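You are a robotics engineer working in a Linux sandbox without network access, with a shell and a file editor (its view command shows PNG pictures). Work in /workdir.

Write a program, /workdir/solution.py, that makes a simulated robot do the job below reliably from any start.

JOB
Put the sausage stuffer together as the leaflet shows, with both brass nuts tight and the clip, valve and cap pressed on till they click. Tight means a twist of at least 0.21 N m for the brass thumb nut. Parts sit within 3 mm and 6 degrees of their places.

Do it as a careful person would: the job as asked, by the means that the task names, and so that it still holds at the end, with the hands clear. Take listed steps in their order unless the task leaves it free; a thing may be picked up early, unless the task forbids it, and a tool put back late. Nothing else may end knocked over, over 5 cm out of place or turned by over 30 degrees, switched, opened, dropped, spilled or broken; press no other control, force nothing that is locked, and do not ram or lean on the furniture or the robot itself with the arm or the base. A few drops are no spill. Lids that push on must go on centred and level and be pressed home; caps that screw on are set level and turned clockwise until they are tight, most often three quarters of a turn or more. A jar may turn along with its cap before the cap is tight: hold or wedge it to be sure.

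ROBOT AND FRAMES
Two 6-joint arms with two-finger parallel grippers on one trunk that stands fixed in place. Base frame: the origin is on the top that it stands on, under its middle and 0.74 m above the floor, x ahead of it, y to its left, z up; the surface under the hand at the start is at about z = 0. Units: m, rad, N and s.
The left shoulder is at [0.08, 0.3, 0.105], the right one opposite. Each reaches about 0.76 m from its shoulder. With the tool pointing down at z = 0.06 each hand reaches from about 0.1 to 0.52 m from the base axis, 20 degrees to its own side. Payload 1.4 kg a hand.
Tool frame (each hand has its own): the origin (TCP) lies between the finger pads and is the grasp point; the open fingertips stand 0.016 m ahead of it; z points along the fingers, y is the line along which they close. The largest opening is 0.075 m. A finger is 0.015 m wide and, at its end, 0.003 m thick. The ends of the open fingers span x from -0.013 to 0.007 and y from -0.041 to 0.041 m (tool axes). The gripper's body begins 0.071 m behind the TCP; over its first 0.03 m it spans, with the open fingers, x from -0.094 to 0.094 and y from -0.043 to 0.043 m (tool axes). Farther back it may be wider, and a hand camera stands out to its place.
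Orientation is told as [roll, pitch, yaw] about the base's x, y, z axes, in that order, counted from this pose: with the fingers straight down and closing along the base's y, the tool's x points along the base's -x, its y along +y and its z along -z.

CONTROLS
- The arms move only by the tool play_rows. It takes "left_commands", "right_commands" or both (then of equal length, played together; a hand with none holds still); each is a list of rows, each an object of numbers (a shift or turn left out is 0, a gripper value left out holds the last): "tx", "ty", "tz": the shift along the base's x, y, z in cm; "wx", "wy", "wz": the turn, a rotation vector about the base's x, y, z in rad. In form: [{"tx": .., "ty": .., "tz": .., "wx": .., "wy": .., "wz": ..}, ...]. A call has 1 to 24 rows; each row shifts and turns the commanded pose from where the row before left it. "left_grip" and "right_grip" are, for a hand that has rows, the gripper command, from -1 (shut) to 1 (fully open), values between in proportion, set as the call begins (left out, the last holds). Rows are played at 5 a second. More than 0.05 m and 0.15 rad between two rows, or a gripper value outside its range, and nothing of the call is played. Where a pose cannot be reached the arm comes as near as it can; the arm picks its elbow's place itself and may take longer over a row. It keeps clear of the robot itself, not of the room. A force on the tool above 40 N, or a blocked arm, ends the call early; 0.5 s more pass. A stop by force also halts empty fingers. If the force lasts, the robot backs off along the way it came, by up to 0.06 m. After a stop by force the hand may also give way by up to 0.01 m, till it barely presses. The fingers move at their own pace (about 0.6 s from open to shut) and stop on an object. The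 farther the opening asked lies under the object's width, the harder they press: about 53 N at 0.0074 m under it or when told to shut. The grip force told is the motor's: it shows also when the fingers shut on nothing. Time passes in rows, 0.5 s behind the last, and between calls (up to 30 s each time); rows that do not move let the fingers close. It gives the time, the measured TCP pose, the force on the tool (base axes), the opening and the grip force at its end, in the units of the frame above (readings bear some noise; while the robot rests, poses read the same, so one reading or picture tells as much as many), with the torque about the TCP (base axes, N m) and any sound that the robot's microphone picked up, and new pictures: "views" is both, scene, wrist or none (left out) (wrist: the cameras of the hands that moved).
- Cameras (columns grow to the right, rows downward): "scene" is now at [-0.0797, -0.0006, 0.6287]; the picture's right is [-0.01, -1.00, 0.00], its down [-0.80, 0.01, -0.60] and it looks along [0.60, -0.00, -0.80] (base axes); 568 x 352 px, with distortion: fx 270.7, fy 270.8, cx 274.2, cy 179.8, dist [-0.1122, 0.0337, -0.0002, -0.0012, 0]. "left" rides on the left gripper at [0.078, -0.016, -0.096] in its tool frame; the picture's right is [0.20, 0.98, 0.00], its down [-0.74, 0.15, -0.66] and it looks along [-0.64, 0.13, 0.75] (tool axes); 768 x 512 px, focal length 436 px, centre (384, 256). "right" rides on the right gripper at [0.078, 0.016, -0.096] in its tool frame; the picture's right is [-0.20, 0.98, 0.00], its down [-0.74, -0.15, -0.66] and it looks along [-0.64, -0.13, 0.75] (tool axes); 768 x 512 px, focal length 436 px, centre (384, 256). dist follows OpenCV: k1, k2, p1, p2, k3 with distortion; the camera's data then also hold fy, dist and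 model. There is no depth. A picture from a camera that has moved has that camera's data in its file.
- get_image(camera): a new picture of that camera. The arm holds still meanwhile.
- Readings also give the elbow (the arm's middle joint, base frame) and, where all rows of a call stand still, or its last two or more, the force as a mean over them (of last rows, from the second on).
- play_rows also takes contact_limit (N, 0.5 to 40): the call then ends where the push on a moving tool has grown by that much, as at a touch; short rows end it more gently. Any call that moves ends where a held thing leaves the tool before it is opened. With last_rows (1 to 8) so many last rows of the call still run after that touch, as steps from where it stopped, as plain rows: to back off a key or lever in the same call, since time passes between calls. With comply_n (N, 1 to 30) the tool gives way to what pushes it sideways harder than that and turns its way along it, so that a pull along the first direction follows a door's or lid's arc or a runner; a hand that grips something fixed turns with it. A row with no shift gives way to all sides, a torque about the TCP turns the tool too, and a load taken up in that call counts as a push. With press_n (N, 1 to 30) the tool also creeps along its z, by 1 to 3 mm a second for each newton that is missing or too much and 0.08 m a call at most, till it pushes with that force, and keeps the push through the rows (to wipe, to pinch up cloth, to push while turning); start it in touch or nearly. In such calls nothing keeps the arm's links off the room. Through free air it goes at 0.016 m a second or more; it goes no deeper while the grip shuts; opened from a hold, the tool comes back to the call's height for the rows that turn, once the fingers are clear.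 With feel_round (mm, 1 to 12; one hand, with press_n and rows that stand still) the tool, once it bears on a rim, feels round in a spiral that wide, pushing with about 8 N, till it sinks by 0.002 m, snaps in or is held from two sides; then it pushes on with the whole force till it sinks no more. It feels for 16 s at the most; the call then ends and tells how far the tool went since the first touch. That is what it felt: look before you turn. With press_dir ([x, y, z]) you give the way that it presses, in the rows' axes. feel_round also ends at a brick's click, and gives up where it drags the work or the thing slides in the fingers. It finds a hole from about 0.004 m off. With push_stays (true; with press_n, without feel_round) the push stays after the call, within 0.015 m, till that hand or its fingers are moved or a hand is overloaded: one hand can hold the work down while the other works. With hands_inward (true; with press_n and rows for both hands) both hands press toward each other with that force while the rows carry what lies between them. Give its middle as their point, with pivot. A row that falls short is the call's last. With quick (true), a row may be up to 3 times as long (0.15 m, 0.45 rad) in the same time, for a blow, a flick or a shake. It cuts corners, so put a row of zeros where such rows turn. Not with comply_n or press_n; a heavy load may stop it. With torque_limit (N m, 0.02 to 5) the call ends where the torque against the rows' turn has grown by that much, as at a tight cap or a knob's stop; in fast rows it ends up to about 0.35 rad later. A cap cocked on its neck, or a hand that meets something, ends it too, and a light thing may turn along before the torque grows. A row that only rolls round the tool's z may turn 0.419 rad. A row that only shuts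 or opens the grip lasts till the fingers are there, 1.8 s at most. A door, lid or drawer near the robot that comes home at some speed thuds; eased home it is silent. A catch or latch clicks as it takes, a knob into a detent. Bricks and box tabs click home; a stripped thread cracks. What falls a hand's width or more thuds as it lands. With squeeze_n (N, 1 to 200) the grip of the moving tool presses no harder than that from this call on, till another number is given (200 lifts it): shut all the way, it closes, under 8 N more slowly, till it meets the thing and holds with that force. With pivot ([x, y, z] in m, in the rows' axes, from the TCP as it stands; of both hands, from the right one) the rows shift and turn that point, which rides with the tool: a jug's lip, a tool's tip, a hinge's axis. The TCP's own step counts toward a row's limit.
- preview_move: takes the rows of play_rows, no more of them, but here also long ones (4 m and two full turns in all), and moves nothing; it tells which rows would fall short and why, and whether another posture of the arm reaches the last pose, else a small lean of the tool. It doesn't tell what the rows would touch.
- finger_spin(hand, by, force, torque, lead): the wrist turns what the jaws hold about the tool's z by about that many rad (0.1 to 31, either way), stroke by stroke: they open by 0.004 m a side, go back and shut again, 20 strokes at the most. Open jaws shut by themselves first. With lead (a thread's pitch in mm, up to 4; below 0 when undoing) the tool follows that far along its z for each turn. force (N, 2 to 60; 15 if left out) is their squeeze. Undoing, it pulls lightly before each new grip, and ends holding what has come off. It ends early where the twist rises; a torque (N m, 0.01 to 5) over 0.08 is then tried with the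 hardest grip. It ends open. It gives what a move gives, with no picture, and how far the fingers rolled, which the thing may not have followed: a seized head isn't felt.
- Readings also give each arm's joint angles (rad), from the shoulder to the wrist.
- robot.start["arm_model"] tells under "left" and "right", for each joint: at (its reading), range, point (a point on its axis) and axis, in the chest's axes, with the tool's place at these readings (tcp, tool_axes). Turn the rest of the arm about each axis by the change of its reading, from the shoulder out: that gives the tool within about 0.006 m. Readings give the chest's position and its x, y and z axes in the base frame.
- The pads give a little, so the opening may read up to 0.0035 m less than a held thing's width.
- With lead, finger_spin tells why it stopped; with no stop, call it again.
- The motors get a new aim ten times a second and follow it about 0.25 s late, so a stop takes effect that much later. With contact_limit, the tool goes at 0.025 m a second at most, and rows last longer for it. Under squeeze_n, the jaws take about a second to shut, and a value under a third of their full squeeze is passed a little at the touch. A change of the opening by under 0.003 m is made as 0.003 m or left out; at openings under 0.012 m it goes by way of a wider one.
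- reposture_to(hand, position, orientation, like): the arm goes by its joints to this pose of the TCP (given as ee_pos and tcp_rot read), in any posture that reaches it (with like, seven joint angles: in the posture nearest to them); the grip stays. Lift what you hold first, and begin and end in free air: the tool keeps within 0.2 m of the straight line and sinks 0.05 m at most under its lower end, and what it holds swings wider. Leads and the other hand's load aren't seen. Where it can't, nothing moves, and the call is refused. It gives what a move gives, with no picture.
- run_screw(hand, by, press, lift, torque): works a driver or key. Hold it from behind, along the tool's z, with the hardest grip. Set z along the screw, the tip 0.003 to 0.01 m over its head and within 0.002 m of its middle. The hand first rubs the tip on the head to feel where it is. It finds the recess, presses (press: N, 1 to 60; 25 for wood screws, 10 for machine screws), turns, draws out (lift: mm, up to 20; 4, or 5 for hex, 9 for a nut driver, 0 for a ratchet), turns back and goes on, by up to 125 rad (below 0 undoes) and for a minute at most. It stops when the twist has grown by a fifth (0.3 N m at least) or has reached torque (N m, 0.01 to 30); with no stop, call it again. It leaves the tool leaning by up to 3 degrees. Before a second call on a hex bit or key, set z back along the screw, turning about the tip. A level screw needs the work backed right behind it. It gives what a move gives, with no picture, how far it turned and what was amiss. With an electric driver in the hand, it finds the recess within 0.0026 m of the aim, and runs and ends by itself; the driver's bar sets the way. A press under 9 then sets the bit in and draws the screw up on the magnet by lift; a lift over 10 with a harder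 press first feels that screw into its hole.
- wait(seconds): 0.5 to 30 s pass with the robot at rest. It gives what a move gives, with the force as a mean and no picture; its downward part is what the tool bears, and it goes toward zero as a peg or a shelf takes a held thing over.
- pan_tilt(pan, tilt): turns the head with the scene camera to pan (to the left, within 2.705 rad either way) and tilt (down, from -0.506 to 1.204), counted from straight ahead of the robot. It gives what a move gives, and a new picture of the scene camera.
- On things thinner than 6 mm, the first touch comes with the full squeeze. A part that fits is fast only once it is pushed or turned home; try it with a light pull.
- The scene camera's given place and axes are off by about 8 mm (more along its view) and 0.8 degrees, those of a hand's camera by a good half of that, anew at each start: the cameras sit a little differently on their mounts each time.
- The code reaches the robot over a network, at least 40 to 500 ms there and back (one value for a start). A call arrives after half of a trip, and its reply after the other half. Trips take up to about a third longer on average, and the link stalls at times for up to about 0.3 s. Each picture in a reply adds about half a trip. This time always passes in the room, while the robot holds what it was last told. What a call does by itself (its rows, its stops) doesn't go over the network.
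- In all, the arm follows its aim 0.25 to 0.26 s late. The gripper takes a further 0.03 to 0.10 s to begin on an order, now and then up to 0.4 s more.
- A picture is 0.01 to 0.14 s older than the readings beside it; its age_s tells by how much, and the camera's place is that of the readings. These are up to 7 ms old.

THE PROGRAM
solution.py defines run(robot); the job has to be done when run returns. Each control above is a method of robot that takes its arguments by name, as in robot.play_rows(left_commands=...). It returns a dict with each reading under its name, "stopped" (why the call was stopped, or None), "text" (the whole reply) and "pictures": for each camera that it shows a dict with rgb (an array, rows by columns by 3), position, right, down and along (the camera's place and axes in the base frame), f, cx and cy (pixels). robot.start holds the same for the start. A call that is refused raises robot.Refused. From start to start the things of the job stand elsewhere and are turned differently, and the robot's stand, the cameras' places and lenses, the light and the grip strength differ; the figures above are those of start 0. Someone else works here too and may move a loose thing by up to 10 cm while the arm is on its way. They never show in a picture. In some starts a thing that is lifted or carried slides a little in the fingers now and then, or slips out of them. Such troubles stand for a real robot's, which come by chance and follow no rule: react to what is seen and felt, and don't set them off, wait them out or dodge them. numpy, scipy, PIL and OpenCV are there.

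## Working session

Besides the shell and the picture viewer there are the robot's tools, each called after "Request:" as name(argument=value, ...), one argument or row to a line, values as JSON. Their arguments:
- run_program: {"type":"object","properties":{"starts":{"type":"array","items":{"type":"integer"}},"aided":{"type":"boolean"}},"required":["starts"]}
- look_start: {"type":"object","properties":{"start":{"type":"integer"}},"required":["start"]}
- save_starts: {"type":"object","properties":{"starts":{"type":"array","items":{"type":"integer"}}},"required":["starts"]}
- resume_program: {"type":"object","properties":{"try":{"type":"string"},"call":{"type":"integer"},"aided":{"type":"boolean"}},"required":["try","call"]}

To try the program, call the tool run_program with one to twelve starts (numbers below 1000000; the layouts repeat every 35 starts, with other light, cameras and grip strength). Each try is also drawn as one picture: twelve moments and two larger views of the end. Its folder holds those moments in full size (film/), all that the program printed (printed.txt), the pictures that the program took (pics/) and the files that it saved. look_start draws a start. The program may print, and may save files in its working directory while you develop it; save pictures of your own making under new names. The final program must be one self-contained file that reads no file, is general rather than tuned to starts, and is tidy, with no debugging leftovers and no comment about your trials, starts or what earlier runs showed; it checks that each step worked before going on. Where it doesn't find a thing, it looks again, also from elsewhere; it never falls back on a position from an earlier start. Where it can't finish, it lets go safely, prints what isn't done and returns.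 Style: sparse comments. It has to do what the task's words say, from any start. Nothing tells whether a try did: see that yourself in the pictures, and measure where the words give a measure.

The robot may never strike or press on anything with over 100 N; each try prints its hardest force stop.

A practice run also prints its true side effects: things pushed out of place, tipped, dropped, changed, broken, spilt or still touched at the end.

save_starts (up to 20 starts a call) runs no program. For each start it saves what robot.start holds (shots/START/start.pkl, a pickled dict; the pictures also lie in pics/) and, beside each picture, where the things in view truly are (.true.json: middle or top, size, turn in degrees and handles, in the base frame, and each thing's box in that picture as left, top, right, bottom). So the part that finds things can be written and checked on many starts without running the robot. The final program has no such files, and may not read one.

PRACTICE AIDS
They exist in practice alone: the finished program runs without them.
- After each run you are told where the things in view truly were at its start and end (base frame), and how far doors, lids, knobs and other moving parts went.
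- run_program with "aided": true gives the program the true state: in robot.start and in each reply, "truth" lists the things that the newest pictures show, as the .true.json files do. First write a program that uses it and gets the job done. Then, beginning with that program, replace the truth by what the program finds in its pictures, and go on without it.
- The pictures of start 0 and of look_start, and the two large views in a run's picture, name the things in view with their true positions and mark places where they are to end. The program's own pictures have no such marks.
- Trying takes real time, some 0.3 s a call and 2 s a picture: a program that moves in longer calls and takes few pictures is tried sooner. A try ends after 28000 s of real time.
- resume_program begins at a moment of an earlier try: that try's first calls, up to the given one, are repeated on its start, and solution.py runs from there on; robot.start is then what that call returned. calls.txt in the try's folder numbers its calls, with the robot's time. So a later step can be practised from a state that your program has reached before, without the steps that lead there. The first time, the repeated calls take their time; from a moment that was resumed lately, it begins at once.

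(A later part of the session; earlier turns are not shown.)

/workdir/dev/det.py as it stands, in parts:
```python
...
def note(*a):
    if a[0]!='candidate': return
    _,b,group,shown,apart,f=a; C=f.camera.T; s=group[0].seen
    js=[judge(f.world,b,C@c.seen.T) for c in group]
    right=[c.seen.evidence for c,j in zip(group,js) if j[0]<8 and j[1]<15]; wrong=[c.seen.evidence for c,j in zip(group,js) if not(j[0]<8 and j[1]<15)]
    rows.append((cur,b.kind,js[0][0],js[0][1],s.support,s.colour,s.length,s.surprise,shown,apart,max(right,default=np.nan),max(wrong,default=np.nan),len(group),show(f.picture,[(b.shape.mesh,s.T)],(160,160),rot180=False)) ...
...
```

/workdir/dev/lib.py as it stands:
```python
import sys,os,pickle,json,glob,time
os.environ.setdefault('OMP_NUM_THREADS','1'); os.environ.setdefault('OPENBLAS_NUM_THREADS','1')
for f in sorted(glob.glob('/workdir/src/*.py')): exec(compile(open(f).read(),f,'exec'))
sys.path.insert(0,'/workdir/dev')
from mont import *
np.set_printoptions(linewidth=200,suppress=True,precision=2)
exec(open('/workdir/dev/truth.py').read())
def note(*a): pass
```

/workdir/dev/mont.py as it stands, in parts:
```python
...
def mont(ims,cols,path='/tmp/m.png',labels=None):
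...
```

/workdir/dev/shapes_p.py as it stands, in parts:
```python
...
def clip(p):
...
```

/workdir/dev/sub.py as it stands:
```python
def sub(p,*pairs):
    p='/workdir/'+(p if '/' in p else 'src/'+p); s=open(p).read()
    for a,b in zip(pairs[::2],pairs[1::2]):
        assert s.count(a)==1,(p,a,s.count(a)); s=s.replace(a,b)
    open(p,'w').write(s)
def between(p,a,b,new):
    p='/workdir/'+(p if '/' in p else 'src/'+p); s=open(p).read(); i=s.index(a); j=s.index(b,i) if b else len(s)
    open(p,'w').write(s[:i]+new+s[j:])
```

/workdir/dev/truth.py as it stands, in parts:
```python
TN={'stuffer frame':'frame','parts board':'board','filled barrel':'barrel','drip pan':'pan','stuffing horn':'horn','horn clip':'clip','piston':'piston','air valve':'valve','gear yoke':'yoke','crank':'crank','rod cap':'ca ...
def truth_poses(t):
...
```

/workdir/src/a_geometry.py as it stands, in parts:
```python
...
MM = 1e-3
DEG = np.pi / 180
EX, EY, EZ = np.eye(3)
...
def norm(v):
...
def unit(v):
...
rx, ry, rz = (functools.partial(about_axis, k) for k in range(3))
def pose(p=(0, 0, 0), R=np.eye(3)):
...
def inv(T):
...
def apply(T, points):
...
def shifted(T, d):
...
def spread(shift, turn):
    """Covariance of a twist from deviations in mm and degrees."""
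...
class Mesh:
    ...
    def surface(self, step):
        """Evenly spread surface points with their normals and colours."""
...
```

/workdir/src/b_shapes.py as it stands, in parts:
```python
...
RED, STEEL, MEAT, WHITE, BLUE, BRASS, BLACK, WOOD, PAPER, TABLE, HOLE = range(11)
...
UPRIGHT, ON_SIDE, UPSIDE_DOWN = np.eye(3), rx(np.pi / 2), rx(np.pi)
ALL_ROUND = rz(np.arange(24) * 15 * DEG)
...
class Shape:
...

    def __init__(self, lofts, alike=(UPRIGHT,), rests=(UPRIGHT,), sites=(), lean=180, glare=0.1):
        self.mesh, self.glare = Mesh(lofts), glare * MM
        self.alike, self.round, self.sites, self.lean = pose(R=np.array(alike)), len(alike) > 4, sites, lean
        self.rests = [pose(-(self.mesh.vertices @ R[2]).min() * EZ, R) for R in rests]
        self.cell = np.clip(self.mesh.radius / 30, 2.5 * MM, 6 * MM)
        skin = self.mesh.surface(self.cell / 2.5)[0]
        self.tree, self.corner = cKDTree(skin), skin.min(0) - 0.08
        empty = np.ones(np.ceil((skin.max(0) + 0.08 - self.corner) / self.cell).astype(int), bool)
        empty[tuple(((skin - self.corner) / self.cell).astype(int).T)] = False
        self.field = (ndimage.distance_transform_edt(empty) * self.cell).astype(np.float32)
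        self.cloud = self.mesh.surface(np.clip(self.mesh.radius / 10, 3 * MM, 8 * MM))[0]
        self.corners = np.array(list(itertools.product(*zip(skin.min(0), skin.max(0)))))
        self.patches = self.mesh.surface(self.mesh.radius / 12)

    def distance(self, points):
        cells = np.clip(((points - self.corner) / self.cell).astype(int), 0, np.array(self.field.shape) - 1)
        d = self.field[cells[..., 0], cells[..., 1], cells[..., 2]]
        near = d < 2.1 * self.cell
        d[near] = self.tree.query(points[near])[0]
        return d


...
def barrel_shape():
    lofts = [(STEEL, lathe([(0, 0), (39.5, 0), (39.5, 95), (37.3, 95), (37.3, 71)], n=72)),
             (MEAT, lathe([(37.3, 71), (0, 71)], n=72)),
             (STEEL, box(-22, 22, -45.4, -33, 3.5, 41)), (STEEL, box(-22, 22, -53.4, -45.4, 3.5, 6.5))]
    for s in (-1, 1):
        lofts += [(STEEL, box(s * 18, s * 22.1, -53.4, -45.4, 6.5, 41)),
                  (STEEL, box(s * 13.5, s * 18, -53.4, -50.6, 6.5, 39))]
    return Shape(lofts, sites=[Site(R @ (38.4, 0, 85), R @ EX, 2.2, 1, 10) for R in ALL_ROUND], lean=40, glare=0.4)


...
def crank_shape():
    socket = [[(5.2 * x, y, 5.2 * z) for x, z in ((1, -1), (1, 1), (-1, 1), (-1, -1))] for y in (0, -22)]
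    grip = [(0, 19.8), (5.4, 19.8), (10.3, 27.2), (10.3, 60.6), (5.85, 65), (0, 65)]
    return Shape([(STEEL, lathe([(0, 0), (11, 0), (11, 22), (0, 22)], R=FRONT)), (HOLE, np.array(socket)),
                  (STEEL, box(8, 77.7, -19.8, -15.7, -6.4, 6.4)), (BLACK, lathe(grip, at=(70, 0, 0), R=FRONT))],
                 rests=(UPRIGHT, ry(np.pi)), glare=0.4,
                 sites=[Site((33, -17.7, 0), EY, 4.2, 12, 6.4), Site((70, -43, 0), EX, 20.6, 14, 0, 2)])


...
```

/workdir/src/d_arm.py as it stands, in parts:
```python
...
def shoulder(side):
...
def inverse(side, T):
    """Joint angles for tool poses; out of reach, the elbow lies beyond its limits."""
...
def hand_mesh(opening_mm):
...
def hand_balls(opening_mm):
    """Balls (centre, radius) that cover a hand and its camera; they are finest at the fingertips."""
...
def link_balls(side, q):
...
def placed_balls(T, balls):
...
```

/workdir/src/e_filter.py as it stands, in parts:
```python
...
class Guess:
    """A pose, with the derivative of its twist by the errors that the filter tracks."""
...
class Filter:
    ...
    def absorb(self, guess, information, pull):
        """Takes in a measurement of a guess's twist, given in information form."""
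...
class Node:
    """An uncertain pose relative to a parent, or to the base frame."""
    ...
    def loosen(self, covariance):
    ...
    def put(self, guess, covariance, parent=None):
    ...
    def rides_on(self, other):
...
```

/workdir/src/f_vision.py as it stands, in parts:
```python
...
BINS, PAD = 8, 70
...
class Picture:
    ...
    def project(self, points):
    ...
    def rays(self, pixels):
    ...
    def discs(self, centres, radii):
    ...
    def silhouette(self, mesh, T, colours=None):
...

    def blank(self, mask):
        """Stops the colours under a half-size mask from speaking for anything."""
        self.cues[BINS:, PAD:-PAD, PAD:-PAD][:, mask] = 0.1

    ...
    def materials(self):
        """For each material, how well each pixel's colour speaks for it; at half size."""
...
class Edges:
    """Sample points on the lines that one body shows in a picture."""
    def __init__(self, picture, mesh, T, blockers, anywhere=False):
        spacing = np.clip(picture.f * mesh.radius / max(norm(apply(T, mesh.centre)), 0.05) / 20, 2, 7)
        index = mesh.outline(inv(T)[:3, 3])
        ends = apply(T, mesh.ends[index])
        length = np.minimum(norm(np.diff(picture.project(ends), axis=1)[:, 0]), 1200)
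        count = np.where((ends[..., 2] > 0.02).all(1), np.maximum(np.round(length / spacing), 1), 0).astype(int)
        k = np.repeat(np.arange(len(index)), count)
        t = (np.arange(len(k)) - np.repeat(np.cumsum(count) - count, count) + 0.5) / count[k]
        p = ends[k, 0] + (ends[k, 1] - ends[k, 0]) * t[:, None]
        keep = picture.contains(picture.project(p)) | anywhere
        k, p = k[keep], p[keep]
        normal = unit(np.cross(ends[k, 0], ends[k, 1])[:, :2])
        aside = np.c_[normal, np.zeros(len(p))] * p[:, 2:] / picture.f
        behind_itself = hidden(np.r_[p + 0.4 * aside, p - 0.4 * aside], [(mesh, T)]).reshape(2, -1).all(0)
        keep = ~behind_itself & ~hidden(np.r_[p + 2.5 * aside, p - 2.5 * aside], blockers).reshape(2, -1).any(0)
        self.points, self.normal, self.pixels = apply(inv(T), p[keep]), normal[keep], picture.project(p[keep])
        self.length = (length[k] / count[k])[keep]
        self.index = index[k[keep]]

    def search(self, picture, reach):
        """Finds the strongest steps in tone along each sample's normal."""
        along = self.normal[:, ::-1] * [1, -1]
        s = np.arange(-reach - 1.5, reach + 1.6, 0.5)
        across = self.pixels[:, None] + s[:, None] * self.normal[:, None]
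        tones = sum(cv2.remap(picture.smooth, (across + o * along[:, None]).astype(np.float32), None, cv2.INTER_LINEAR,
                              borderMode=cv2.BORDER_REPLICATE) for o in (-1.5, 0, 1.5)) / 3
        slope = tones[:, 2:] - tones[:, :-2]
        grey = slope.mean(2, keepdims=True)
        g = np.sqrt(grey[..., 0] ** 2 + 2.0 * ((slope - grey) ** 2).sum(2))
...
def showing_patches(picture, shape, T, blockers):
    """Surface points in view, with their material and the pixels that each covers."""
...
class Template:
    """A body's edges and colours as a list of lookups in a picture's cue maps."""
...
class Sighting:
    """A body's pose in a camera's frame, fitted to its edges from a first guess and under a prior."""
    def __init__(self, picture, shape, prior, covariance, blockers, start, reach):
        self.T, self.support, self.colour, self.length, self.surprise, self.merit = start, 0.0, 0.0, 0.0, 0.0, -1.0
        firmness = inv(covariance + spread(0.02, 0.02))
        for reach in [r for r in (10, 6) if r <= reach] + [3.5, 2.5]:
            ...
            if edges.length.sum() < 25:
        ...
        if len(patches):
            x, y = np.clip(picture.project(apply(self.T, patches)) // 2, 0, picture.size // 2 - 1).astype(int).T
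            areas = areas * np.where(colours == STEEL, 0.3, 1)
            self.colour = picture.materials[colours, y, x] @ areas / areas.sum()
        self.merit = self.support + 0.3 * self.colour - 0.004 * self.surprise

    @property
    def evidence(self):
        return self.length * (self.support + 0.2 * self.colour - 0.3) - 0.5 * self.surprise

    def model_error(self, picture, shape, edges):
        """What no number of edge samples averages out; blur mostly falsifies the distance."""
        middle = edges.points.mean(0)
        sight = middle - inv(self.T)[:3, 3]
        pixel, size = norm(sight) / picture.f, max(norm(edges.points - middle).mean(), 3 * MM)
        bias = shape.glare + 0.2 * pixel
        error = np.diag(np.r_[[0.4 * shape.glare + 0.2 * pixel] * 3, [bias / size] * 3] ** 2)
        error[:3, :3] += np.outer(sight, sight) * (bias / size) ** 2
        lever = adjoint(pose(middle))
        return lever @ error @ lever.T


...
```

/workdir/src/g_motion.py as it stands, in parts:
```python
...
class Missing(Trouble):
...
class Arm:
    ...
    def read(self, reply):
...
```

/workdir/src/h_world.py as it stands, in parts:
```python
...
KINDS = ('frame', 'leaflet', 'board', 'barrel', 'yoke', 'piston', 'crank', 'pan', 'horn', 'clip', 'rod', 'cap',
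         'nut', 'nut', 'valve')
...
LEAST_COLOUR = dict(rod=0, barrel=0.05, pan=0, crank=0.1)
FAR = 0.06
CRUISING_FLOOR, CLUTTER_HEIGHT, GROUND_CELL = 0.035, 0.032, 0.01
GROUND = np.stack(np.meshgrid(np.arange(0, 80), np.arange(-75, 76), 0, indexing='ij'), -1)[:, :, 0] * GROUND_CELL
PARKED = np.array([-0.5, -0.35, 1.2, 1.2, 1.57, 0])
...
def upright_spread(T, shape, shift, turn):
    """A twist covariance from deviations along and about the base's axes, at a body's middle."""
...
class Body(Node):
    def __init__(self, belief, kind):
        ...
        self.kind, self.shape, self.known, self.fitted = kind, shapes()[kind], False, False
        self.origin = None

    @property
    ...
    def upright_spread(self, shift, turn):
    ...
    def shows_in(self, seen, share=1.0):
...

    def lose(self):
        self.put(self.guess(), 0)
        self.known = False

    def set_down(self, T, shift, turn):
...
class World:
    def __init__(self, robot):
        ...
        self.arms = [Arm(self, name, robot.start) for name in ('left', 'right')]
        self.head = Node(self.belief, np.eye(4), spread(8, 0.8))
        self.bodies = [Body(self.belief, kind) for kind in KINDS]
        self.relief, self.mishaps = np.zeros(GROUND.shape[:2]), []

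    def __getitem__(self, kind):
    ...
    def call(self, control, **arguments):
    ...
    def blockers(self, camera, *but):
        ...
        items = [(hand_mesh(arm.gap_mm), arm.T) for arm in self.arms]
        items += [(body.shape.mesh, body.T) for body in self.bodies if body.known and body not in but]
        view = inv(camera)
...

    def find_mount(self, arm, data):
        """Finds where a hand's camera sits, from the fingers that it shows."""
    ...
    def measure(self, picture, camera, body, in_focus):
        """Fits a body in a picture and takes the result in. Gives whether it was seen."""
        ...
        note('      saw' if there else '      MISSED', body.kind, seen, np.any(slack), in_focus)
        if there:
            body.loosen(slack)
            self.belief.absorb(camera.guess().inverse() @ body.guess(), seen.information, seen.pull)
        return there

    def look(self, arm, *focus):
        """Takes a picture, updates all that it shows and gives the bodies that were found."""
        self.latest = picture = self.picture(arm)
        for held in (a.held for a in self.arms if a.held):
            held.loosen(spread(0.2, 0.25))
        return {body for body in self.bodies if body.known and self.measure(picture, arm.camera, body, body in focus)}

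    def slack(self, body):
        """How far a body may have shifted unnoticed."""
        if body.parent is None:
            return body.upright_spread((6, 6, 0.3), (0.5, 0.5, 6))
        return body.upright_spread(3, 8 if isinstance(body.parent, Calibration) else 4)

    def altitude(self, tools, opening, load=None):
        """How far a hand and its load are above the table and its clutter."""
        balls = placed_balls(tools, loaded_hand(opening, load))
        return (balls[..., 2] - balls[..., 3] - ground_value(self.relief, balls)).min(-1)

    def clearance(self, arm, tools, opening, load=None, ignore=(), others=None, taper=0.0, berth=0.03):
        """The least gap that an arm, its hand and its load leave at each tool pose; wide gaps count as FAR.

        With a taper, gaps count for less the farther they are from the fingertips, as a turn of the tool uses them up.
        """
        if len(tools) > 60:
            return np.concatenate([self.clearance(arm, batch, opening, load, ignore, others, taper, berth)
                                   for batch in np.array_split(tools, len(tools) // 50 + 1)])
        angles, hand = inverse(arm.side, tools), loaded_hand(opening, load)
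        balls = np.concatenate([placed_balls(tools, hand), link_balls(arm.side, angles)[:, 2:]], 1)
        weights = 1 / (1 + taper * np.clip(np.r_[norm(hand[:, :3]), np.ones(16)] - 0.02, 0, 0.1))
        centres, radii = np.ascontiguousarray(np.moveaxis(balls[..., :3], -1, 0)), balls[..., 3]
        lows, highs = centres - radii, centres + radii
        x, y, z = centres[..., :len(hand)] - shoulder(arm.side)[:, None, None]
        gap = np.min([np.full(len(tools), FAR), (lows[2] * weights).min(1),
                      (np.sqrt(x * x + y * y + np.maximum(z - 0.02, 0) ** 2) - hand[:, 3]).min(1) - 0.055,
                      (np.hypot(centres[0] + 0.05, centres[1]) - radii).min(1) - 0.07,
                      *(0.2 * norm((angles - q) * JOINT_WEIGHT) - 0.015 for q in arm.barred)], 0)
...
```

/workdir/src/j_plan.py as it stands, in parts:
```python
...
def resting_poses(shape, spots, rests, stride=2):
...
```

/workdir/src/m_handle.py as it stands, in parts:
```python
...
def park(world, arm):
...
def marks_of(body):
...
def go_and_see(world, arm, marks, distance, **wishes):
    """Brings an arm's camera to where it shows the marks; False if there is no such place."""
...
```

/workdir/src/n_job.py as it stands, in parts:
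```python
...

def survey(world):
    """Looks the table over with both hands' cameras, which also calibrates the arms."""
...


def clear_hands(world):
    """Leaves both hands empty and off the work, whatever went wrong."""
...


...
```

View /tmp/m.png

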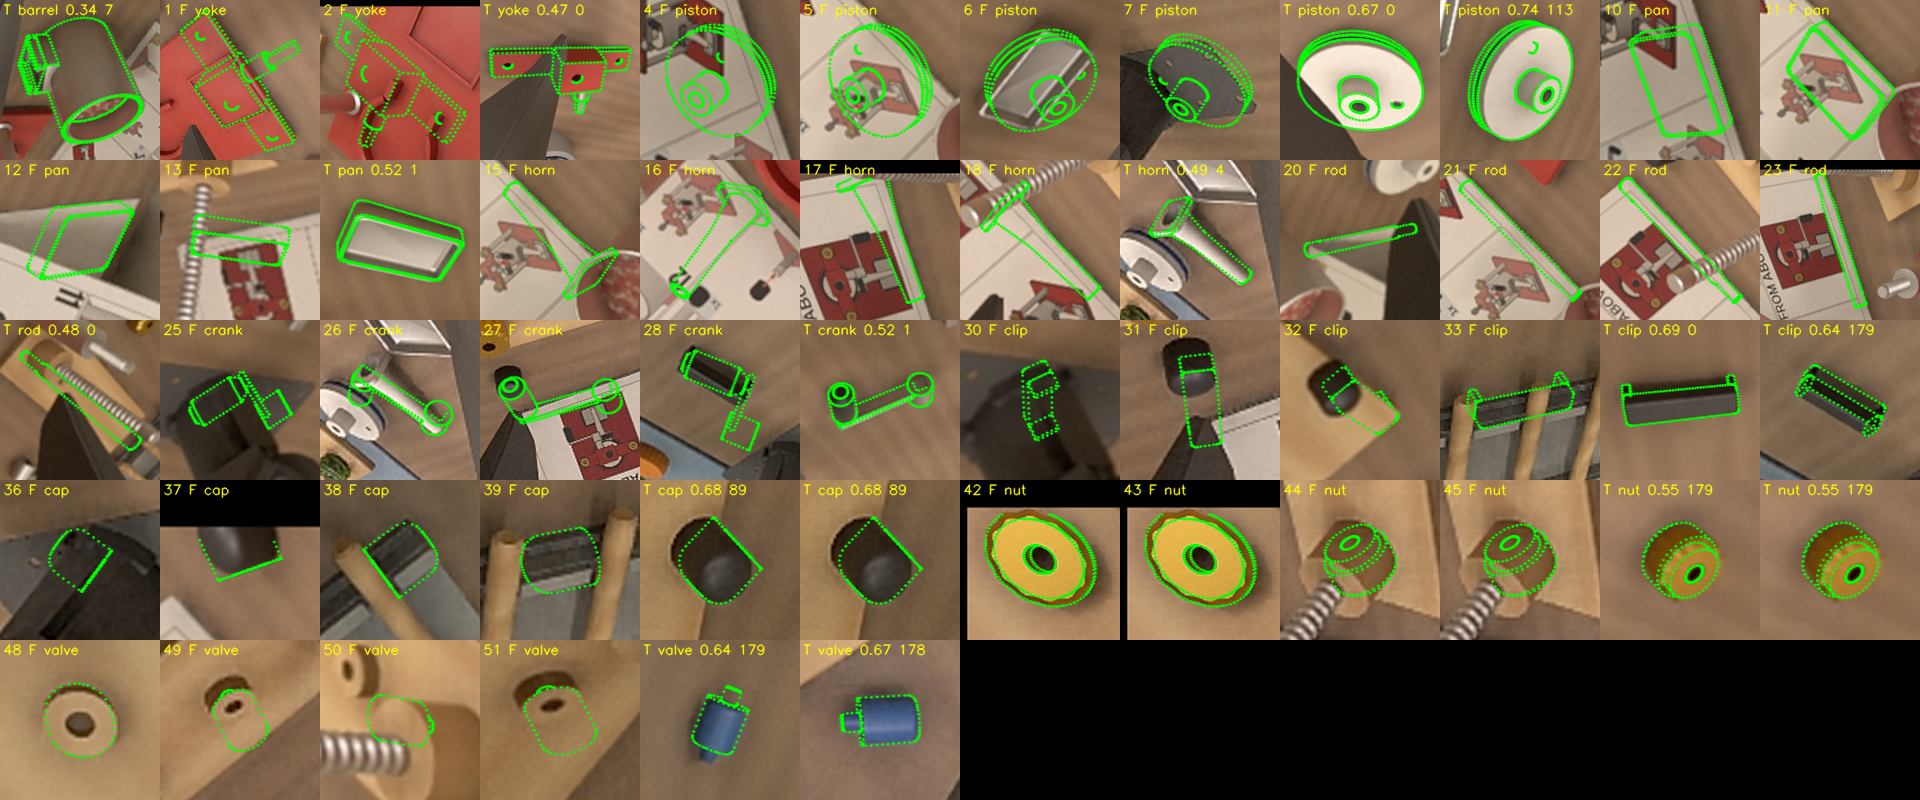

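```bash
cd /workdir && cat > src/i_find.py <<'EOF'


# ---------------------------------------------------------------- finding things

HOLDERS = dict(rod=(-0.105, 0, 0.0105), valve=(-0.055, 0, 0.017))
MISTAKABLE = {RED: (RED, MEAT), MEAT: (RED, MEAT, STEEL), WHITE: (WHITE, STEEL), STEEL: (WHITE, STEEL, MEAT),
              WOOD: (WOOD, BRASS), BRASS: (BRASS,), BLUE: (BLUE,), BLACK: (BLACK, HOLE), PAPER: (WHITE,)}
Candidate = collections.namedtuple('Candidate', 'T shift turn seen')


def grown(mask, steps):
    return ndimage.distance_transform_edt(~mask) <= steps if mask.any() else mask


class Finder:
    """Looks for bodies in one picture, wherever and however they may lie, and charts the table."""

    def __init__(self, world, picture, camera):
        self.world, self.picture, self.camera, self.outlines = world, picture, camera, {}
        self.view, self.eye = inv(camera.T), camera.T[:3, 3]
        self.robot = picture.valid[::2, ::2] == 0
        for arm in world.arms:
            balls = [link_balls(arm.side, arm.angles), [(*(shoulder(arm.side) - z * EZ), 0.055) for z in (0, 0.06)]]
            if camera is not arm.camera:
                balls.append(placed_balls(arm.T, hand_balls(arm.gap_mm)[-6:]))
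            balls = np.concatenate(balls)
            self.robot |= picture.discs(apply(self.view, balls[:, :3]), balls[:, 3])
            self.robot |= grown(picture.silhouette(hand_mesh(arm.gap_mm), self.view @ arm.T), 2)

    def outline(self, body, colours=None):
        if (body, colours) not in self.outlines:
            self.outlines[body, colours] = self.picture.silhouette(body.shape.mesh, self.view @ body.T, colours)
        return self.outlines[body, colours]

    def explained(self, but=()):
        return np.any([self.robot] + [self.outline(body) for body in self.world.known if body.kind not in but], 0)

    def on_plane(self, pixel, height):
        ray = self.picture.rays(pixel) @ self.view[:3, :3]
        return self.eye + ray * (height - self.eye[2]) / min(ray[2], -0.05)

    def on_ray(self, T, point, pixel):
        """A pose moved over the table until one of its points shows at a pixel."""
        return shifted(T, self.on_plane(pixel, apply(T, point)[2]) - apply(T, point))

    def blobs(self, body):
        """Middles and radii, in pixels, of the unexplained patches that have a body's colour and about its size."""
        picture, mesh, key = self.picture, body.shape.mesh, body.shape.key
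        mask = (picture.materials[key] > 0.4) & ~self.robot
        for other in self.world.known:
            if other.fitted or KINDS.index(other.kind) <= KINDS.index(body.kind):
                mask &= ~grown(self.outline(other, (PAPER, *MISTAKABLE[key])), 1.5)
        mask = cv2.morphologyEx(mask.astype(np.uint8), cv2.MORPH_CLOSE, np.ones((3, 3)))
        _, _, stats, middles = cv2.connectedComponentsWithStats(mask)
        found = []
        for pixels, middle in zip(4 * stats[1:, cv2.CC_STAT_AREA], 2 * middles[1:] + 0.5):
            spot = self.on_plane(middle, mesh.centre[2])
            scale = picture.f / norm(spot - self.eye)
            size = pixels / scale ** 2 / (mesh.area[mesh.colours == key].sum() / 4)
            if 0.1 < size < 4 and scale * mesh.radius > 10 * picture.coarseness ** 2 and self.world.may_lie_at(body, spot):
                found.append((abs(np.log(size)), middle, np.sqrt(pixels / np.pi)))
        return [blob[1:] for blob in sorted(found, key=lambda blob: blob[0])[:5]]

    def ground(self, body, spot):
        """The height of what may lie under a part, and how sure its level (mm) and its tilt (degrees) are."""
        for base in (self.world['board'], self.world['frame']):
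            if base.known and body.shape.mesh.radius < 0.05:
                if base.shape.distance(apply(inv(base.T), [(*spot[:2], 0.01)]))[0] < 0.012:
                    return 0.006, 5, 10
        return 0, 0.4, 0.4

    def riders(self, body, T):
        return [(other.shape.mesh, self.view @ T @ inv(body.T) @ other.T) for other in self.world.riders(body)]

    def blockers(self, body, T):
        return self.world.blockers(self.camera.T, body, *self.world.riders(body)) + self.riders(body, T)

    def slide(self, body, T, reach):
        """The best match of a pose that is moved over the table by some pixels, and that pose."""
        template = Template(self.picture, body.shape, self.view @ T, self.blockers(body, T))
        if not template.usable:
            return 0, T
        scores, middle = template.scores(self.picture, self.view @ T, reach), template.points.mean(0)
        shift = 2 * (np.array(np.unravel_index(scores.argmax(), scores.shape)[::-1]) - reach)
        return scores.max(), self.on_ray(T, middle, self.picture.project(apply(self.view @ T, middle)) + shift)

    def fit(self, body, T, level, tilt):
        shift, turn = (6, 6, level), (tilt, tilt, 8)
        guess = self.camera.guess().inverse() @ Guess(T)
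        covariance = self.world.belief.covariance(guess) + upright_spread(T, body.shape, shift, turn)
        seen = Sighting(self.picture, body.shape, guess.T, covariance, self.blockers(body, T), guess.T, 10)
        return Candidate(T, shift, turn, seen)

    def candidates(self, body, pixel, radius):
        """Fits of the ways to lie that match a patch of colour about as well as the best one."""
        shape, reach = body.shape, int(min(0.4 * radius + 4, PAD - 5))
        height, level, tilt = self.ground(body, self.on_plane(pixel, 0.012))
        ways = shifted(resting_poses(shape, np.zeros((1, 3)), shape.rests, 1), height * EZ)
        matches = [self.slide(body, self.on_ray(T, shape.key_point, pixel), reach) for T in ways
                   if body.kind != 'leaflet' or T[0, 1] > 0.7]
        least = max(max(score for score, _ in matches) - 0.1, 0.35)
        return [self.fit(body, self.slide(body, T, 4)[1], level, tilt) for score, T in matches if score > least]

    def credible(self, body, seen, leniency):
        """Whether a fit is good, mostly in view, and surrounded by bare table or by what is known."""
        picture, T = self.picture, self.camera.T @ seen.T
        inside = np.any([picture.silhouette(*item) for item in [(body.shape.mesh, seen.T), *self.riders(body, T)]], 0)
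        band = grown(inside, 2 + 3 * picture.coarseness) & ~grown(inside, 1)
        apart = np.maximum(picture.materials[TABLE], self.explained())[band].mean()
        shown = seen.length / Edges(picture, body.shape.mesh, seen.T, self.riders(body, T), True).length.sum()
        note('candidate', body, seen, shown, apart, self)
        return (body.shows_in(seen, 1.2 - 0.2 * leniency) and shown > 0.65 - 0.2 * leniency
                and (apart > 0.8 - 0.25 * leniency or body.kind == 'leaflet')
                and self.world.may_lie_at(body, apply(T, body.shape.mesh.centre)))

    def identify(self, body, leniency):
        groups = [self.candidates(body, *blob) for blob in self.blobs(body)]
        if body.kind in HOLDERS and self.world['board'].known and self.picture.coarseness == 1:
            groups.append([self.fit(body, self.world['board'].T @ pose(HOLDERS[body.kind]), 0.5, 2)])
        groups = [sorted((c for c in group if c.seen.length), key=lambda c: -c.seen.evidence) for group in groups]
        groups = [group for group in groups if group and self.credible(body, group[0].seen, leniency)]
        if groups:
            self.adopt(body, *max(groups, key=lambda group: group[0].seen.merit))

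    def adopt(self, body, best, *others):
        world = self.world
        body.set_down(best.T, np.multiply(best.shift, (3, 3, 1)), best.turn)
        world.belief.absorb(self.camera.guess().inverse() @ body.guess(), best.seen.information, best.seen.pull)
        self.view, self.eye, self.outlines = inv(self.camera.T), self.camera.T[:3, 3], {}
        pixel = self.picture.project(apply(self.view @ body.T, body.shape.key_point))
        body.rivals = [(0, inv(body.T) @ self.on_ray(other.T, body.shape.key_point, pixel)) for other in others]
        body.sights = [unit(body.middle - self.eye)]
        world.reconsider(self.picture, self.camera, body)
        note('FOUND', body.kind, body.middle / MM, best.seen, len(body.rivals))
        for other in world.known:
            if KINDS.index(other.kind) > KINDS.index(body.kind) and not other.fitted and body.shape.sites:
                if body.shape.distance(apply(inv(body.T) @ other.T, other.shape.cloud)).mean() < 4 * MM:
                    other.lose()
        near = norm(GROUND - body.middle * (1, 1, 0)) - body.shape.mesh.radius
        world.clutter[near < 0.03] = np.minimum(world.clutter[near < 0.03], 1)

    def chart(self):
        """Notes which parts of the table have been seen, and which of them bear something unknown."""
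        world, picture = self.world, self.picture
        pixels = picture.project(apply(self.view, GROUND))

        def at(image):
            x, y = np.moveaxis(np.clip(pixels // 2, 0, picture.size // 2 - 1).astype(int), -1, 0)
            return image[y, x]

        free, bare = ~at(grown(self.explained(), 3)), at(picture.materials[TABLE]) > 0.3
        close = (norm(GROUND - self.eye) < 0.55) & ~grown(at(self.explained(but=('board', 'frame'))), 2)
        world.clutter[free] = np.where(bare, 0, world.clutter + 1)[free]
        world.unseen[~grown(~(free & bare), 2)] *= 0.1
        if self.camera is world.head:
            world.paper[free] = at(picture.materials[PAPER])[free] > 0.3
        else:
            world.unseen[close] *= 0.35
        tall = ndimage.binary_opening(ndimage.binary_closing(world.paper, iterations=3), iterations=4)
        world.relief = np.maximum(grown(tall, 2) * TALL_HEIGHT,
                                  ndimage.binary_opening(world.clutter > 1, np.ones((3, 3))) * CLUTTER_HEIGHT)


def scan(world, picture, camera, leniency=0):
    finder = Finder(world, picture, camera)
    for body in world.bodies:
        if not body.known:
            finder.identify(body, leniency)
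    finder.chart()
EOF
cat > /tmp/e4.py <<'EOF'
exec(open('/workdir/dev/sub.py').read())
sub('f_vision.py','''        self.length = (length[k] / count[k])[keep]
        self.index = index[k[keep]]
''','''        self.length = (length[k] / count[k])[keep]
        self.length /= self.crowding(spacing)

    def crowding(self, spacing):
        """How many lines run through each sample, so that coinciding ones count once."""
        i, j = cKDTree(self.pixels).query_pairs(2.5 * spacing, output_type='ndarray').T
        i, j = np.r_[i, j], np.r_[j, i]
        d = self.pixels[i] - self.pixels[j]
        nearness = np.exp(-((d / spacing) ** 2).sum(1) / 2 - ((d * self.normal[i]).sum(1) / 1.2) ** 2 / 2)
        total = self.length + np.bincount(i, nearness * self.length[j], len(self.length))
        return np.maximum(total / (2.5 * spacing), 1)
''')
sub('b_shapes.py',"""        self.patches = self.mesh.surface(self.mesh.radius / 12)
""","""        self.patches = self.mesh.surface(self.mesh.radius / 12)
        self.key = lofts[0][0] if key is None else key
        self.key_point = self.patches[0][self.patches[2] == self.key].mean(0)

    def angle_between(self, A, B):
        \"\"\"How far two poses are turned from each other, short of the turns that leave the part alike.\"\"\"
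        traces = np.einsum('nij,ij->n', self.alike[:, :3, :3], A[:3, :3].T @ B[:3, :3])
        return np.arccos(np.clip(A[:3, 2] @ B[:3, 2] if self.round else (traces.max() - 1) / 2, -1, 1))
""","lean=180, glare=0.1):","lean=180, glare=0.1, key=None):","for R in ALL_ROUND], lean=40, glare=0.4)","for R in ALL_ROUND],\n                 lean=40, glare=0.4, key=MEAT)",
"rests=(UPRIGHT, ry(np.pi)), glare=0.4,","rests=(UPRIGHT, ry(np.pi)), glare=0.4, key=BLACK,")
sub('h_world.py',"CRUISING_FLOOR, CLUTTER_HEIGHT, GROUND_CELL = 0.035, 0.032, 0.01","CRUISING_FLOOR, CLUTTER_HEIGHT, TALL_HEIGHT, GROUND_CELL = 0.035, 0.032, 0.28, 0.01",
"        self.origin = None\n","        self.origin, self.rivals, self.sights, self.ghosts = None, [], [], []\n",
"""    def lose(self):
        self.put(self.guess(), 0)
        self.known = False
""","""    @property
    def certain(self):
        \"\"\"Whether it has been seen from different sides, and no other way for it to lie is left.\"\"\"
        return not self.rivals and min(self.sights[0] @ sight for sight in self.sights) < np.cos(20 * DEG)

    def lose(self):
        self.put(self.guess(), 0)
        self.known, self.rivals = False, []
""",
"self.head = Node(self.belief, np.eye(4), spread(8, 0.8))","self.head = Node(self.belief, Picture(robot.start['pictures']['scene']).told, spread(8, 0.8))",
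"        self.relief, self.mishaps = np.zeros(GROUND.shape[:2]), []\n","""        self.relief, self.paper = np.zeros(GROUND.shape[:2]), np.zeros(GROUND.shape[:2], bool)
        self.unseen, self.clutter, self.mishaps = np.ones_like(self.relief), np.ones_like(self.relief), []
""",
"""    @property
    def floor(self):""","""    @property
    def known(self):
        return [body for body in self.bodies if body.known]

    def riders(self, body):
        return [other for other in self.known if other is not body and other.rides_on(body)]

    def may_lie_at(self, body, spot):
        if body.kind == 'leaflet' and self['frame'].known and abs(spot[1] - self['frame'].middle[1]) > 0.3:
            return False
        return 0.04 < spot[0] < 0.8 and abs(spot[1]) < 0.75 and sum(norm(spot - p) < 0.015 for p in body.ghosts) < 2

    @property
    def floor(self):""",
"for body in self.bodies if body.known and body not in but]","for body in self.known if body not in but]",
"""        if there:
            body.loosen(slack)
            self.belief.absorb(camera.guess().inverse() @ body.guess(), seen.information, seen.pull)
        return there
""","""        if there:
            body.loosen(slack)
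            self.belief.absorb(camera.guess().inverse() @ body.guess(), seen.information, seen.pull)
            body.sights.append(unit(body.middle - camera.T[:3, 3]))
        return there

    def reconsider(self, picture, camera, body):
        \"\"\"Weighs the rival ways in which a body may lie and drops the worst. Gives whether another has won.\"\"\"
        guess, blockers, ways = camera.guess().inverse() @ body.guess(), self.blockers(camera.T, body), []
        for lead, relative in [(0, np.eye(4)), *body.rivals]:
            prior = guess @ relative
            covariance = self.belief.covariance(prior) + upright_spread(body.T @ relative, body.shape, *RIVAL_SLACK)
            seen = Sighting(picture, body.shape, prior.T, covariance, blockers, prior.T, 10)
            ways.append((lead + seen.evidence, relative, seen))
        own, kept = ways[0], []
        for way in sorted(ways, key=lambda way: -way[0]):
            if all(body.shape.angle_between(way[2].T, other[2].T) > 12 * DEG for other in kept):
                kept.append(own if body.shape.angle_between(way[2].T, own[2].T) < 12 * DEG else way)
        top, relative, seen = kept[0]
        body.rivals = [(score - top, inv(relative) @ T) for score, T, _ in kept[1:] if score > top - 20 - 0.01 * seen.length]
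        note('rivals', body.kind, 'switched' * (kept[0] is not own), [int(way[0] - top) for way in kept[1:4]], len(body.rivals))
        if kept[0] is not own:
            body.put(body.guess() @ relative, 0)
            body.loosen(body.upright_spread(*RIVAL_SLACK))
        return kept[0] is not own

    def vacated(self, picture, camera, body):
        \"\"\"Whether bare table shows where a loose body should be.\"\"\"
        guess = camera.guess().inverse() @ body.guess()
        if body.parent or body.kind == 'rod' or np.trace(self.belief.covariance(guess)[:3, :3]) > body.shape.mesh.radius ** 2 / 3:
            return False
        points, colours, areas = showing_patches(picture, body.shape, guess.T, self.blockers(camera.T, body))
        areas = areas * (colours == body.shape.key)
        bare = picture.material_at(TABLE, apply(guess.T, points))
        return areas.sum() > 50 and bare @ areas > (0.4 if body.kind in ('frame', 'board') else 0.75) * areas.sum()

    def lose(self, body):
        note('LOST', body.kind)
        if not body.certain:
            body.ghosts.append(body.middle)
        self.unseen = np.maximum(self.unseen, 0.03 + np.exp(-(norm(GROUND - body.middle) / 0.15) ** 2))
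        body.lose()
""",
"""        return {body for body in self.bodies if body.known and self.measure(picture, arm.camera, body, body in focus)}
""","""        found = set()
        for body in sorted(self.known, key=lambda body: bool(body.rivals)):
            there = self.measure(picture, arm.camera, body, body in focus)
            if body.rivals and self.reconsider(picture, arm.camera, body):
                there = self.measure(picture, arm.camera, body, body in focus)
            if there:
                found.add(body)
        for body in self.known:
            if body not in found and self.vacated(picture, arm.camera, body):
                self.lose(body)
        return found
""","FAR = 0.06\n","FAR = 0.06\nRIVAL_SLACK = (3, 3, 0.3), (0.4, 0.4, 8)\n")
sub('f_vision.py',"""            x, y = np.clip(picture.project(apply(self.T, patches)) // 2, 0, picture.size // 2 - 1).astype(int).T
""","","picture.materials[colours, y, x] @ areas","picture.material_at(colours, apply(self.T, patches)) @ areas",
"    def blank(self, mask):","""    def half_size_index(self, points):
        x, y = np.moveaxis(np.clip(self.project(points) // 2, 0, self.size // 2 - 1).astype(int), -1, 0)
        return y, x

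    def material_at(self, material, points):
        return self.materials[(material, *self.half_size_index(points))]

    def blank(self, mask):""")
between('i_find.py',"        pixels = picture.project(apply(self.view, GROUND))","        world.clutter[free]","""        cells = picture.half_size_index(apply(self.view, GROUND))
        free, bare = ~grown(self.explained(), 3)[cells], picture.materials[TABLE][cells] > 0.3
        close = (norm(GROUND - self.eye) < 0.55) & ~grown(self.explained(but=('board', 'frame'))[cells], 2)
""")
sub('i_find.py',"at(picture.materials[PAPER])[free] > 0.3","picture.materials[PAPER][cells][free] > 0.3")
between('n_job.py','def survey(world)','def clear_hands','''def overlook(world, data=None, leniency=0):
    """Checks with the head's camera what has been moved, and looks for the big things."""
    picture = Picture(data or world.call('get_image', camera='scene')['pictures']['scene'])
    for body in world.known:
        if world.vacated(picture, world.head, body):
            world.lose(body)
    scan(world, picture, world.head, leniency)


def visit(world, marks, distance, **wishes):
    """Shows some marks to the camera of the nearer arm, or else of the other one; gives that arm."""
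    def effort(arm):
        return norm(marks.mean(0) - shoulder(arm.side)) + 0.1 * (norm(arm.angles - PARKED) < 0.2)

    for arm in sorted(world.arms, key=effort):
        park(world, world.other(arm))
        if go_and_see(world, arm, marks, distance, **wishes):
            return arm
    return None


def explore(world, views):
    """Looks at the likeliest unseen places until all has been found; gives what is still missing."""
    visited = []
    for count in range(views):
        if len(world.known) == len(world.bodies):
            break
        middle = world['frame'].middle[1] if world['frame'].known else 0
        likely = np.exp(-((GROUND[..., 0] - 0.37) / 0.3) ** 4 - ((GROUND[..., 1] - middle) / 0.45) ** 4)
        interest = ndimage.gaussian_filter(world.unseen * likely * (world.relief < TALL_HEIGHT), 5)
        spot = GROUND.reshape(-1, 3)[interest.argmax()]
        world.unseen *= 1 - 0.5 * np.exp(-(norm(GROUND - spot) / 0.1) ** 2)
        arm = visit(world, spot + 0.07 * ALL_ROUND[::3, 0], 0.32, unlike=[d for p, d in visited if norm(p - spot) < 0.1])
        note('explore', spot, arm and arm.name)
        if arm:
            world.look(arm)
            scan(world, world.latest, arm.camera, np.clip(count / 8 - 1.5, 0, 1))
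            visited.append((spot, spot - arm.camera.T[:3, 3]))
    return [body for body in world.bodies if not body.known]


def inspect(world, body):
    """Looks at a body from other sides until it is plain where and how it lies."""
    for _ in range(3):
        if body.certain:
            break
        arm = visit(world, marks_of(body), 0.16 + body.shape.mesh.radius, unlike=body.sights[-4:], subject=body)
        if arm and body not in world.look(arm, body):
            raise Missing(body)


def survey(world):
    for arm in world.arms:
        world.find_mount(arm, world.robot.start['pictures'][arm.name])
    overlook(world, world.robot.start['pictures']['scene'])
    for arm in world.arms:
        park(world, arm)
    overlook(world)
    explore(world, 30)


''')
EOF
python3 /tmp/e4.py; cat > dev/head.py <<'EOF'
exec(open('/workdir/dev/lib.py').read()); import tab
class Rb: pass
ims=[];lab=[]
def note(*a):
    if a[0]=='candidate' and V: print('    cand',a[1].kind,'sup %.2f col %.2f sur %.0f shown %.2f apart %.2f'%(a[2].support,a[2].colour,a[2].surprise,a[3],a[4]),apply(a[5].camera.T@a[2].T,a[1].shape.mesh.centre))
V=len(sys.argv)>1 and sys.argv[1]=='v'
for i in [int(a) for a in sys.argv[1+V:]] or tab.T:
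    r=Rb(); r.start=pickle.load(open(f'shots/{i}/start.pkl','rb')); w=World(r); t0=time.time()
    overlook(w,r.start['pictures']['scene']); s=''
    for b in w.bodies[:6]:
        t=[truth_poses(t)[1][0] for t in tab.T[i] if TN.get(t['name'])==b.kind]
        s+=' %s:'%b.kind+('-' if not b.known else '%.0f/%.0f/r%d'%(norm(b.middle-apply(t[0],b.shape.mesh.centre))/MM,b.shape.angle_between(b.T,t[0])/DEG,len(b.rivals)) if t else '%.2f,%.2f'%tuple(b.middle[:2]))
    print(i,'%.0fs'%(time.time()-t0),s,[b.kind for b in w.bodies[6:] if b.known],flush=True)
    im=np.dstack([w.unseen*255,w.relief>0,w.relief>.1]); im[...,1:]*=255; ims.append(cv2.resize(im[::-1,::-1].astype(np.uint8),None,fx=2,fy=2,interpolation=0)); lab.append(i)
mont(ims,6,labels=lab,path='/tmp/m%s.png'%('' if V else lab[0]))
EOF
(python3 dev/head.py $(seq 0 16) > /tmp/a.txt 2>&1 & python3 dev/head.py $(seq 17 27) $(seq 29 34) > /tmp/b.txt 2>&1; wait); cat /tmp/a.txt /tmp/b.txt
```

```text
0 5s  frame:- leaflet:- board:- barrel:- yoke:18/1/r0 piston:- ['rod']
1 6s  frame:- leaflet:0.62,0.04 board:- barrel:- yoke:17/1/r0 piston:- ['crank']
2 8s  frame:- leaflet:- board:0.44,-0.13 barrel:- yoke:3/0/r0 piston:- ['rod']
3 3s  frame:- leaflet:- board:- barrel:- yoke:5/1/r0 piston:- ['rod']
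4 7s  frame:- leaflet:- board:- barrel:- yoke:13/0/r0 piston:- []
5 3s  frame:- leaflet:- board:- barrel:- yoke:5/0/r0 piston:- ['rod']
6 6s  frame:- leaflet:- board:0.42,-0.12 barrel:- yoke:11/1/r0 piston:- ['rod']
7 7s  frame:- leaflet:- board:13/0/r0 barrel:- yoke:9/1/r0 piston:- ['crank', 'rod']
8 3s  frame:- leaflet:- board:- barrel:- yoke:6/0/r0 piston:- []
9 8s  frame:- leaflet:- board:- barrel:- yoke:5/0/r0 piston:- ['pan']
10 6s  frame:- leaflet:- board:3/0/r0 barrel:- yoke:5/0/r0 piston:- ['rod']
11 8s  frame:- leaflet:- board:12/1/r0 barrel:- yoke:13/0/r0 piston:- ['crank']
12 7s  frame:2/0/r0 leaflet:- board:- barrel:- yoke:2/0/r0 piston:- ['crank', 'rod']
13 4s  frame:- leaflet:- board:- barrel:- yoke:2/0/r0 piston:- ['rod']
14 4s  frame:6/0/r0 leaflet:0.63,-0.02 board:5/0/r0 barrel:- yoke:3/0/r0 piston:- ['rod']
15 6s  frame:- leaflet:0.59,0.05 board:1/0/r0 barrel:- yoke:2/0/r0 piston:- []
16 8s  frame:- leaflet:- board:0.45,-0.01 barrel:- yoke:10/0/r0 piston:- ['crank', 'rod']
17 5s  frame:- leaflet:- board:1/1/r0 barrel:- yoke:3/0/r0 piston:- ['rod']
18 5s  frame:- leaflet:- board:- barrel:- yoke:16/0/r0 piston:- []
19 5s  frame:- leaflet:- board:15/0/r0 barrel:- yoke:13/0/r0 piston:- ['rod']
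20 6s  frame:- leaflet:- board:- barrel:- yoke:5/0/r0 piston:- ['rod']
21 7s  frame:- leaflet:- board:10/1/r0 barrel:- yoke:10/0/r0 piston:- ['rod']
22 7s  frame:- leaflet:- board:- barrel:- yoke:7/0/r0 piston:- ['crank']
23 9s  frame:- leaflet:- board:7/0/r0 barrel:- yoke:5/1/r0 piston:- ['horn']
24 5s  frame:- leaflet:- board:0.44,-0.13 barrel:- yoke:6/0/r0 piston:- ['rod']
25 7s  frame:- leaflet:- board:7/0/r0 barrel:- yoke:6/0/r0 piston:- ['crank', 'rod']
26 8s  frame:- leaflet:- board:0.41,-0.04 barrel:- yoke:11/1/r0 piston:- ['crank']
27 7s  frame:10/0/r0 leaflet:- board:- barrel:- yoke:12/0/r0 piston:- ['rod']
29 6s  frame:- leaflet:- board:- barrel:- yoke:11/0/r0 piston:- []
30 6s  frame:12/0/r0 leaflet:- board:0.44,-0.15 barrel:- yoke:11/0/r0 piston:- ['rod']
31 6s  frame:- leaflet:- board:- barrel:- yoke:21/1/r0 piston:- []
32 5s  frame:- leaflet:- board:- barrel:- yoke:1/0/r0 piston:- ['rod']
33 4s  frame:- leaflet:- board:3/1/r0 barrel:- yoke:5/1/r0 piston:- []
34 10s  frame:14/1/r0 leaflet:- board:0.43,-0.14 barrel:- yoke:12/1/r0 piston:- ['crank', 'rod']
```

```bash
cd /workdir && python3 dev/head.py v 0 3 9 2>&1 | grep -v "cand \(rod\|crank\|pan\|horn\)"; cat > /tmp/v.py <<'EOF'
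exec(open('/workdir/dev/lib.py').read())
ims=[];lab=[]
for i in (0,9):
    p=Picture(pickle.load(open(f'shots/{i}/start.pkl','rb'))['pictures']['scene']); M=p.materials
    ims+= [cv2.resize(p.rgb,(650,400)),(np.dstack([M[RED],M[WOOD],M[PAPER]])*255).astype(np.uint8),(np.dstack([M[MEAT],M[TABLE],M[BLACK]])*255).astype(np.uint8)]
mont(ims,3)
EOF
python3 /tmp/v.py
```

```text
    cand frame sup 0.49 col 0.78 sur 1 shown 1.00 apart 0.65 [0.44 0.06 0.08]
    cand leaflet sup 0.30 col 0.50 sur 1 shown 0.55 apart 0.73 [0.3  0.65 0.13]
    cand board sup 0.43 col 0.30 sur 10 shown 0.99 apart 0.44 [ 0.4  -0.82  0.01]
    cand board sup 0.39 col 0.79 sur 6 shown 0.98 apart 0.92 [ 0.46 -0.21  0.01]
    cand board sup 0.42 col 0.46 sur 1 shown 0.66 apart 0.50 [0.26 0.67 0.02]
    cand barrel sup 0.24 col 0.41 sur 0 shown 1.01 apart 0.09 [0.57 0.07 0.05]
    cand barrel sup 0.32 col 0.46 sur 1 shown 1.00 apart 0.21 [ 0.59 -0.06  0.05]
    cand barrel sup 0.30 col 0.47 sur 1 shown 0.82 apart 0.82 [0.47 0.26 0.04]
    cand yoke sup 0.67 col 0.79 sur 2 shown 1.00 apart 0.98 [ 0.28 -0.16  0.02]
    cand yoke sup 0.35 col 0.85 sur 0 shown 1.00 apart 0.47 [0.39 0.04 0.02]
    cand yoke sup 0.29 col 0.18 sur 0 shown 1.01 apart 0.12 [ 0.67 -0.06  0.02]
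0 5s  frame:- leaflet:- board:- barrel:- yoke:18/1/r0 piston:- ['rod']
    cand frame sup 0.53 col 0.78 sur 5 shown 1.00 apart 0.66 [0.41 0.06 0.1 ]
    cand board sup 0.42 col 0.76 sur 3 shown 0.99 apart 0.94 [ 0.44 -0.23  0.03]
    cand board sup 0.33 col 0.43 sur 1 shown 0.94 apart 0.39 [0.25 0.68 0.02]
    cand board sup 0.27 col 0.40 sur 1 shown 1.00 apart 0.36 [0.36 0.71 0.02]
    cand board sup 0.24 col 0.32 sur 0 shown 0.40 apart 0.36 [0.2  0.75 0.02]
    cand yoke sup 0.34 col 0.29 sur 0 shown 1.00 apart 0.14 [ 0.68 -0.19  0.03]
    cand yoke sup 0.65 col 0.24 sur 5 shown 1.00 apart 0.96 [0.14 0.02 0.04]
3 3s  frame:- leaflet:- board:- barrel:- yoke:5/1/r0 piston:- ['rod']
    cand frame sup 0.56 col 0.79 sur 0 shown 1.00 apart 0.69 [ 0.4  -0.03  0.09]
    cand leaflet sup 0.76 col 0.77 sur 4 shown 0.58 apart 0.70 [ 0.62 -0.1   0.13]
    cand board sup 0.45 col 0.71 sur 40 shown 1.01 apart 0.97 [ 0.45 -0.38 -0.01]
    cand barrel sup 0.21 col 0.15 sur 0 shown 1.00 apart 0.38 [0.45 0.07 0.05]
    cand barrel sup 0.32 col 0.49 sur 3 shown 1.00 apart 0.33 [ 0.58 -0.23  0.04]
    cand barrel sup 0.24 col 0.15 sur 2 shown 1.00 apart 0.22 [ 0.45 -0.06  0.05]
    cand barrel sup 0.25 col 0.70 sur 4 shown 1.00 apart 0.04 [ 0.7  -0.11  0.05]
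    cand yoke sup 0.78 col 0.75 sur 1 shown 1.00 apart 0.98 [ 0.21 -0.25  0.02]
    cand yoke sup 0.34 col 0.29 sur 0 shown 0.95 apart 0.34 [ 0.63 -0.27  0.02]
    cand piston sup 0.26 col 0.67 sur 0 shown 1.00 apart 0.91 [0.15 0.03 0.02]
9 7s  frame:- leaflet:- board:- barrel:- yoke:5/0/r0 piston:- ['pan']
```

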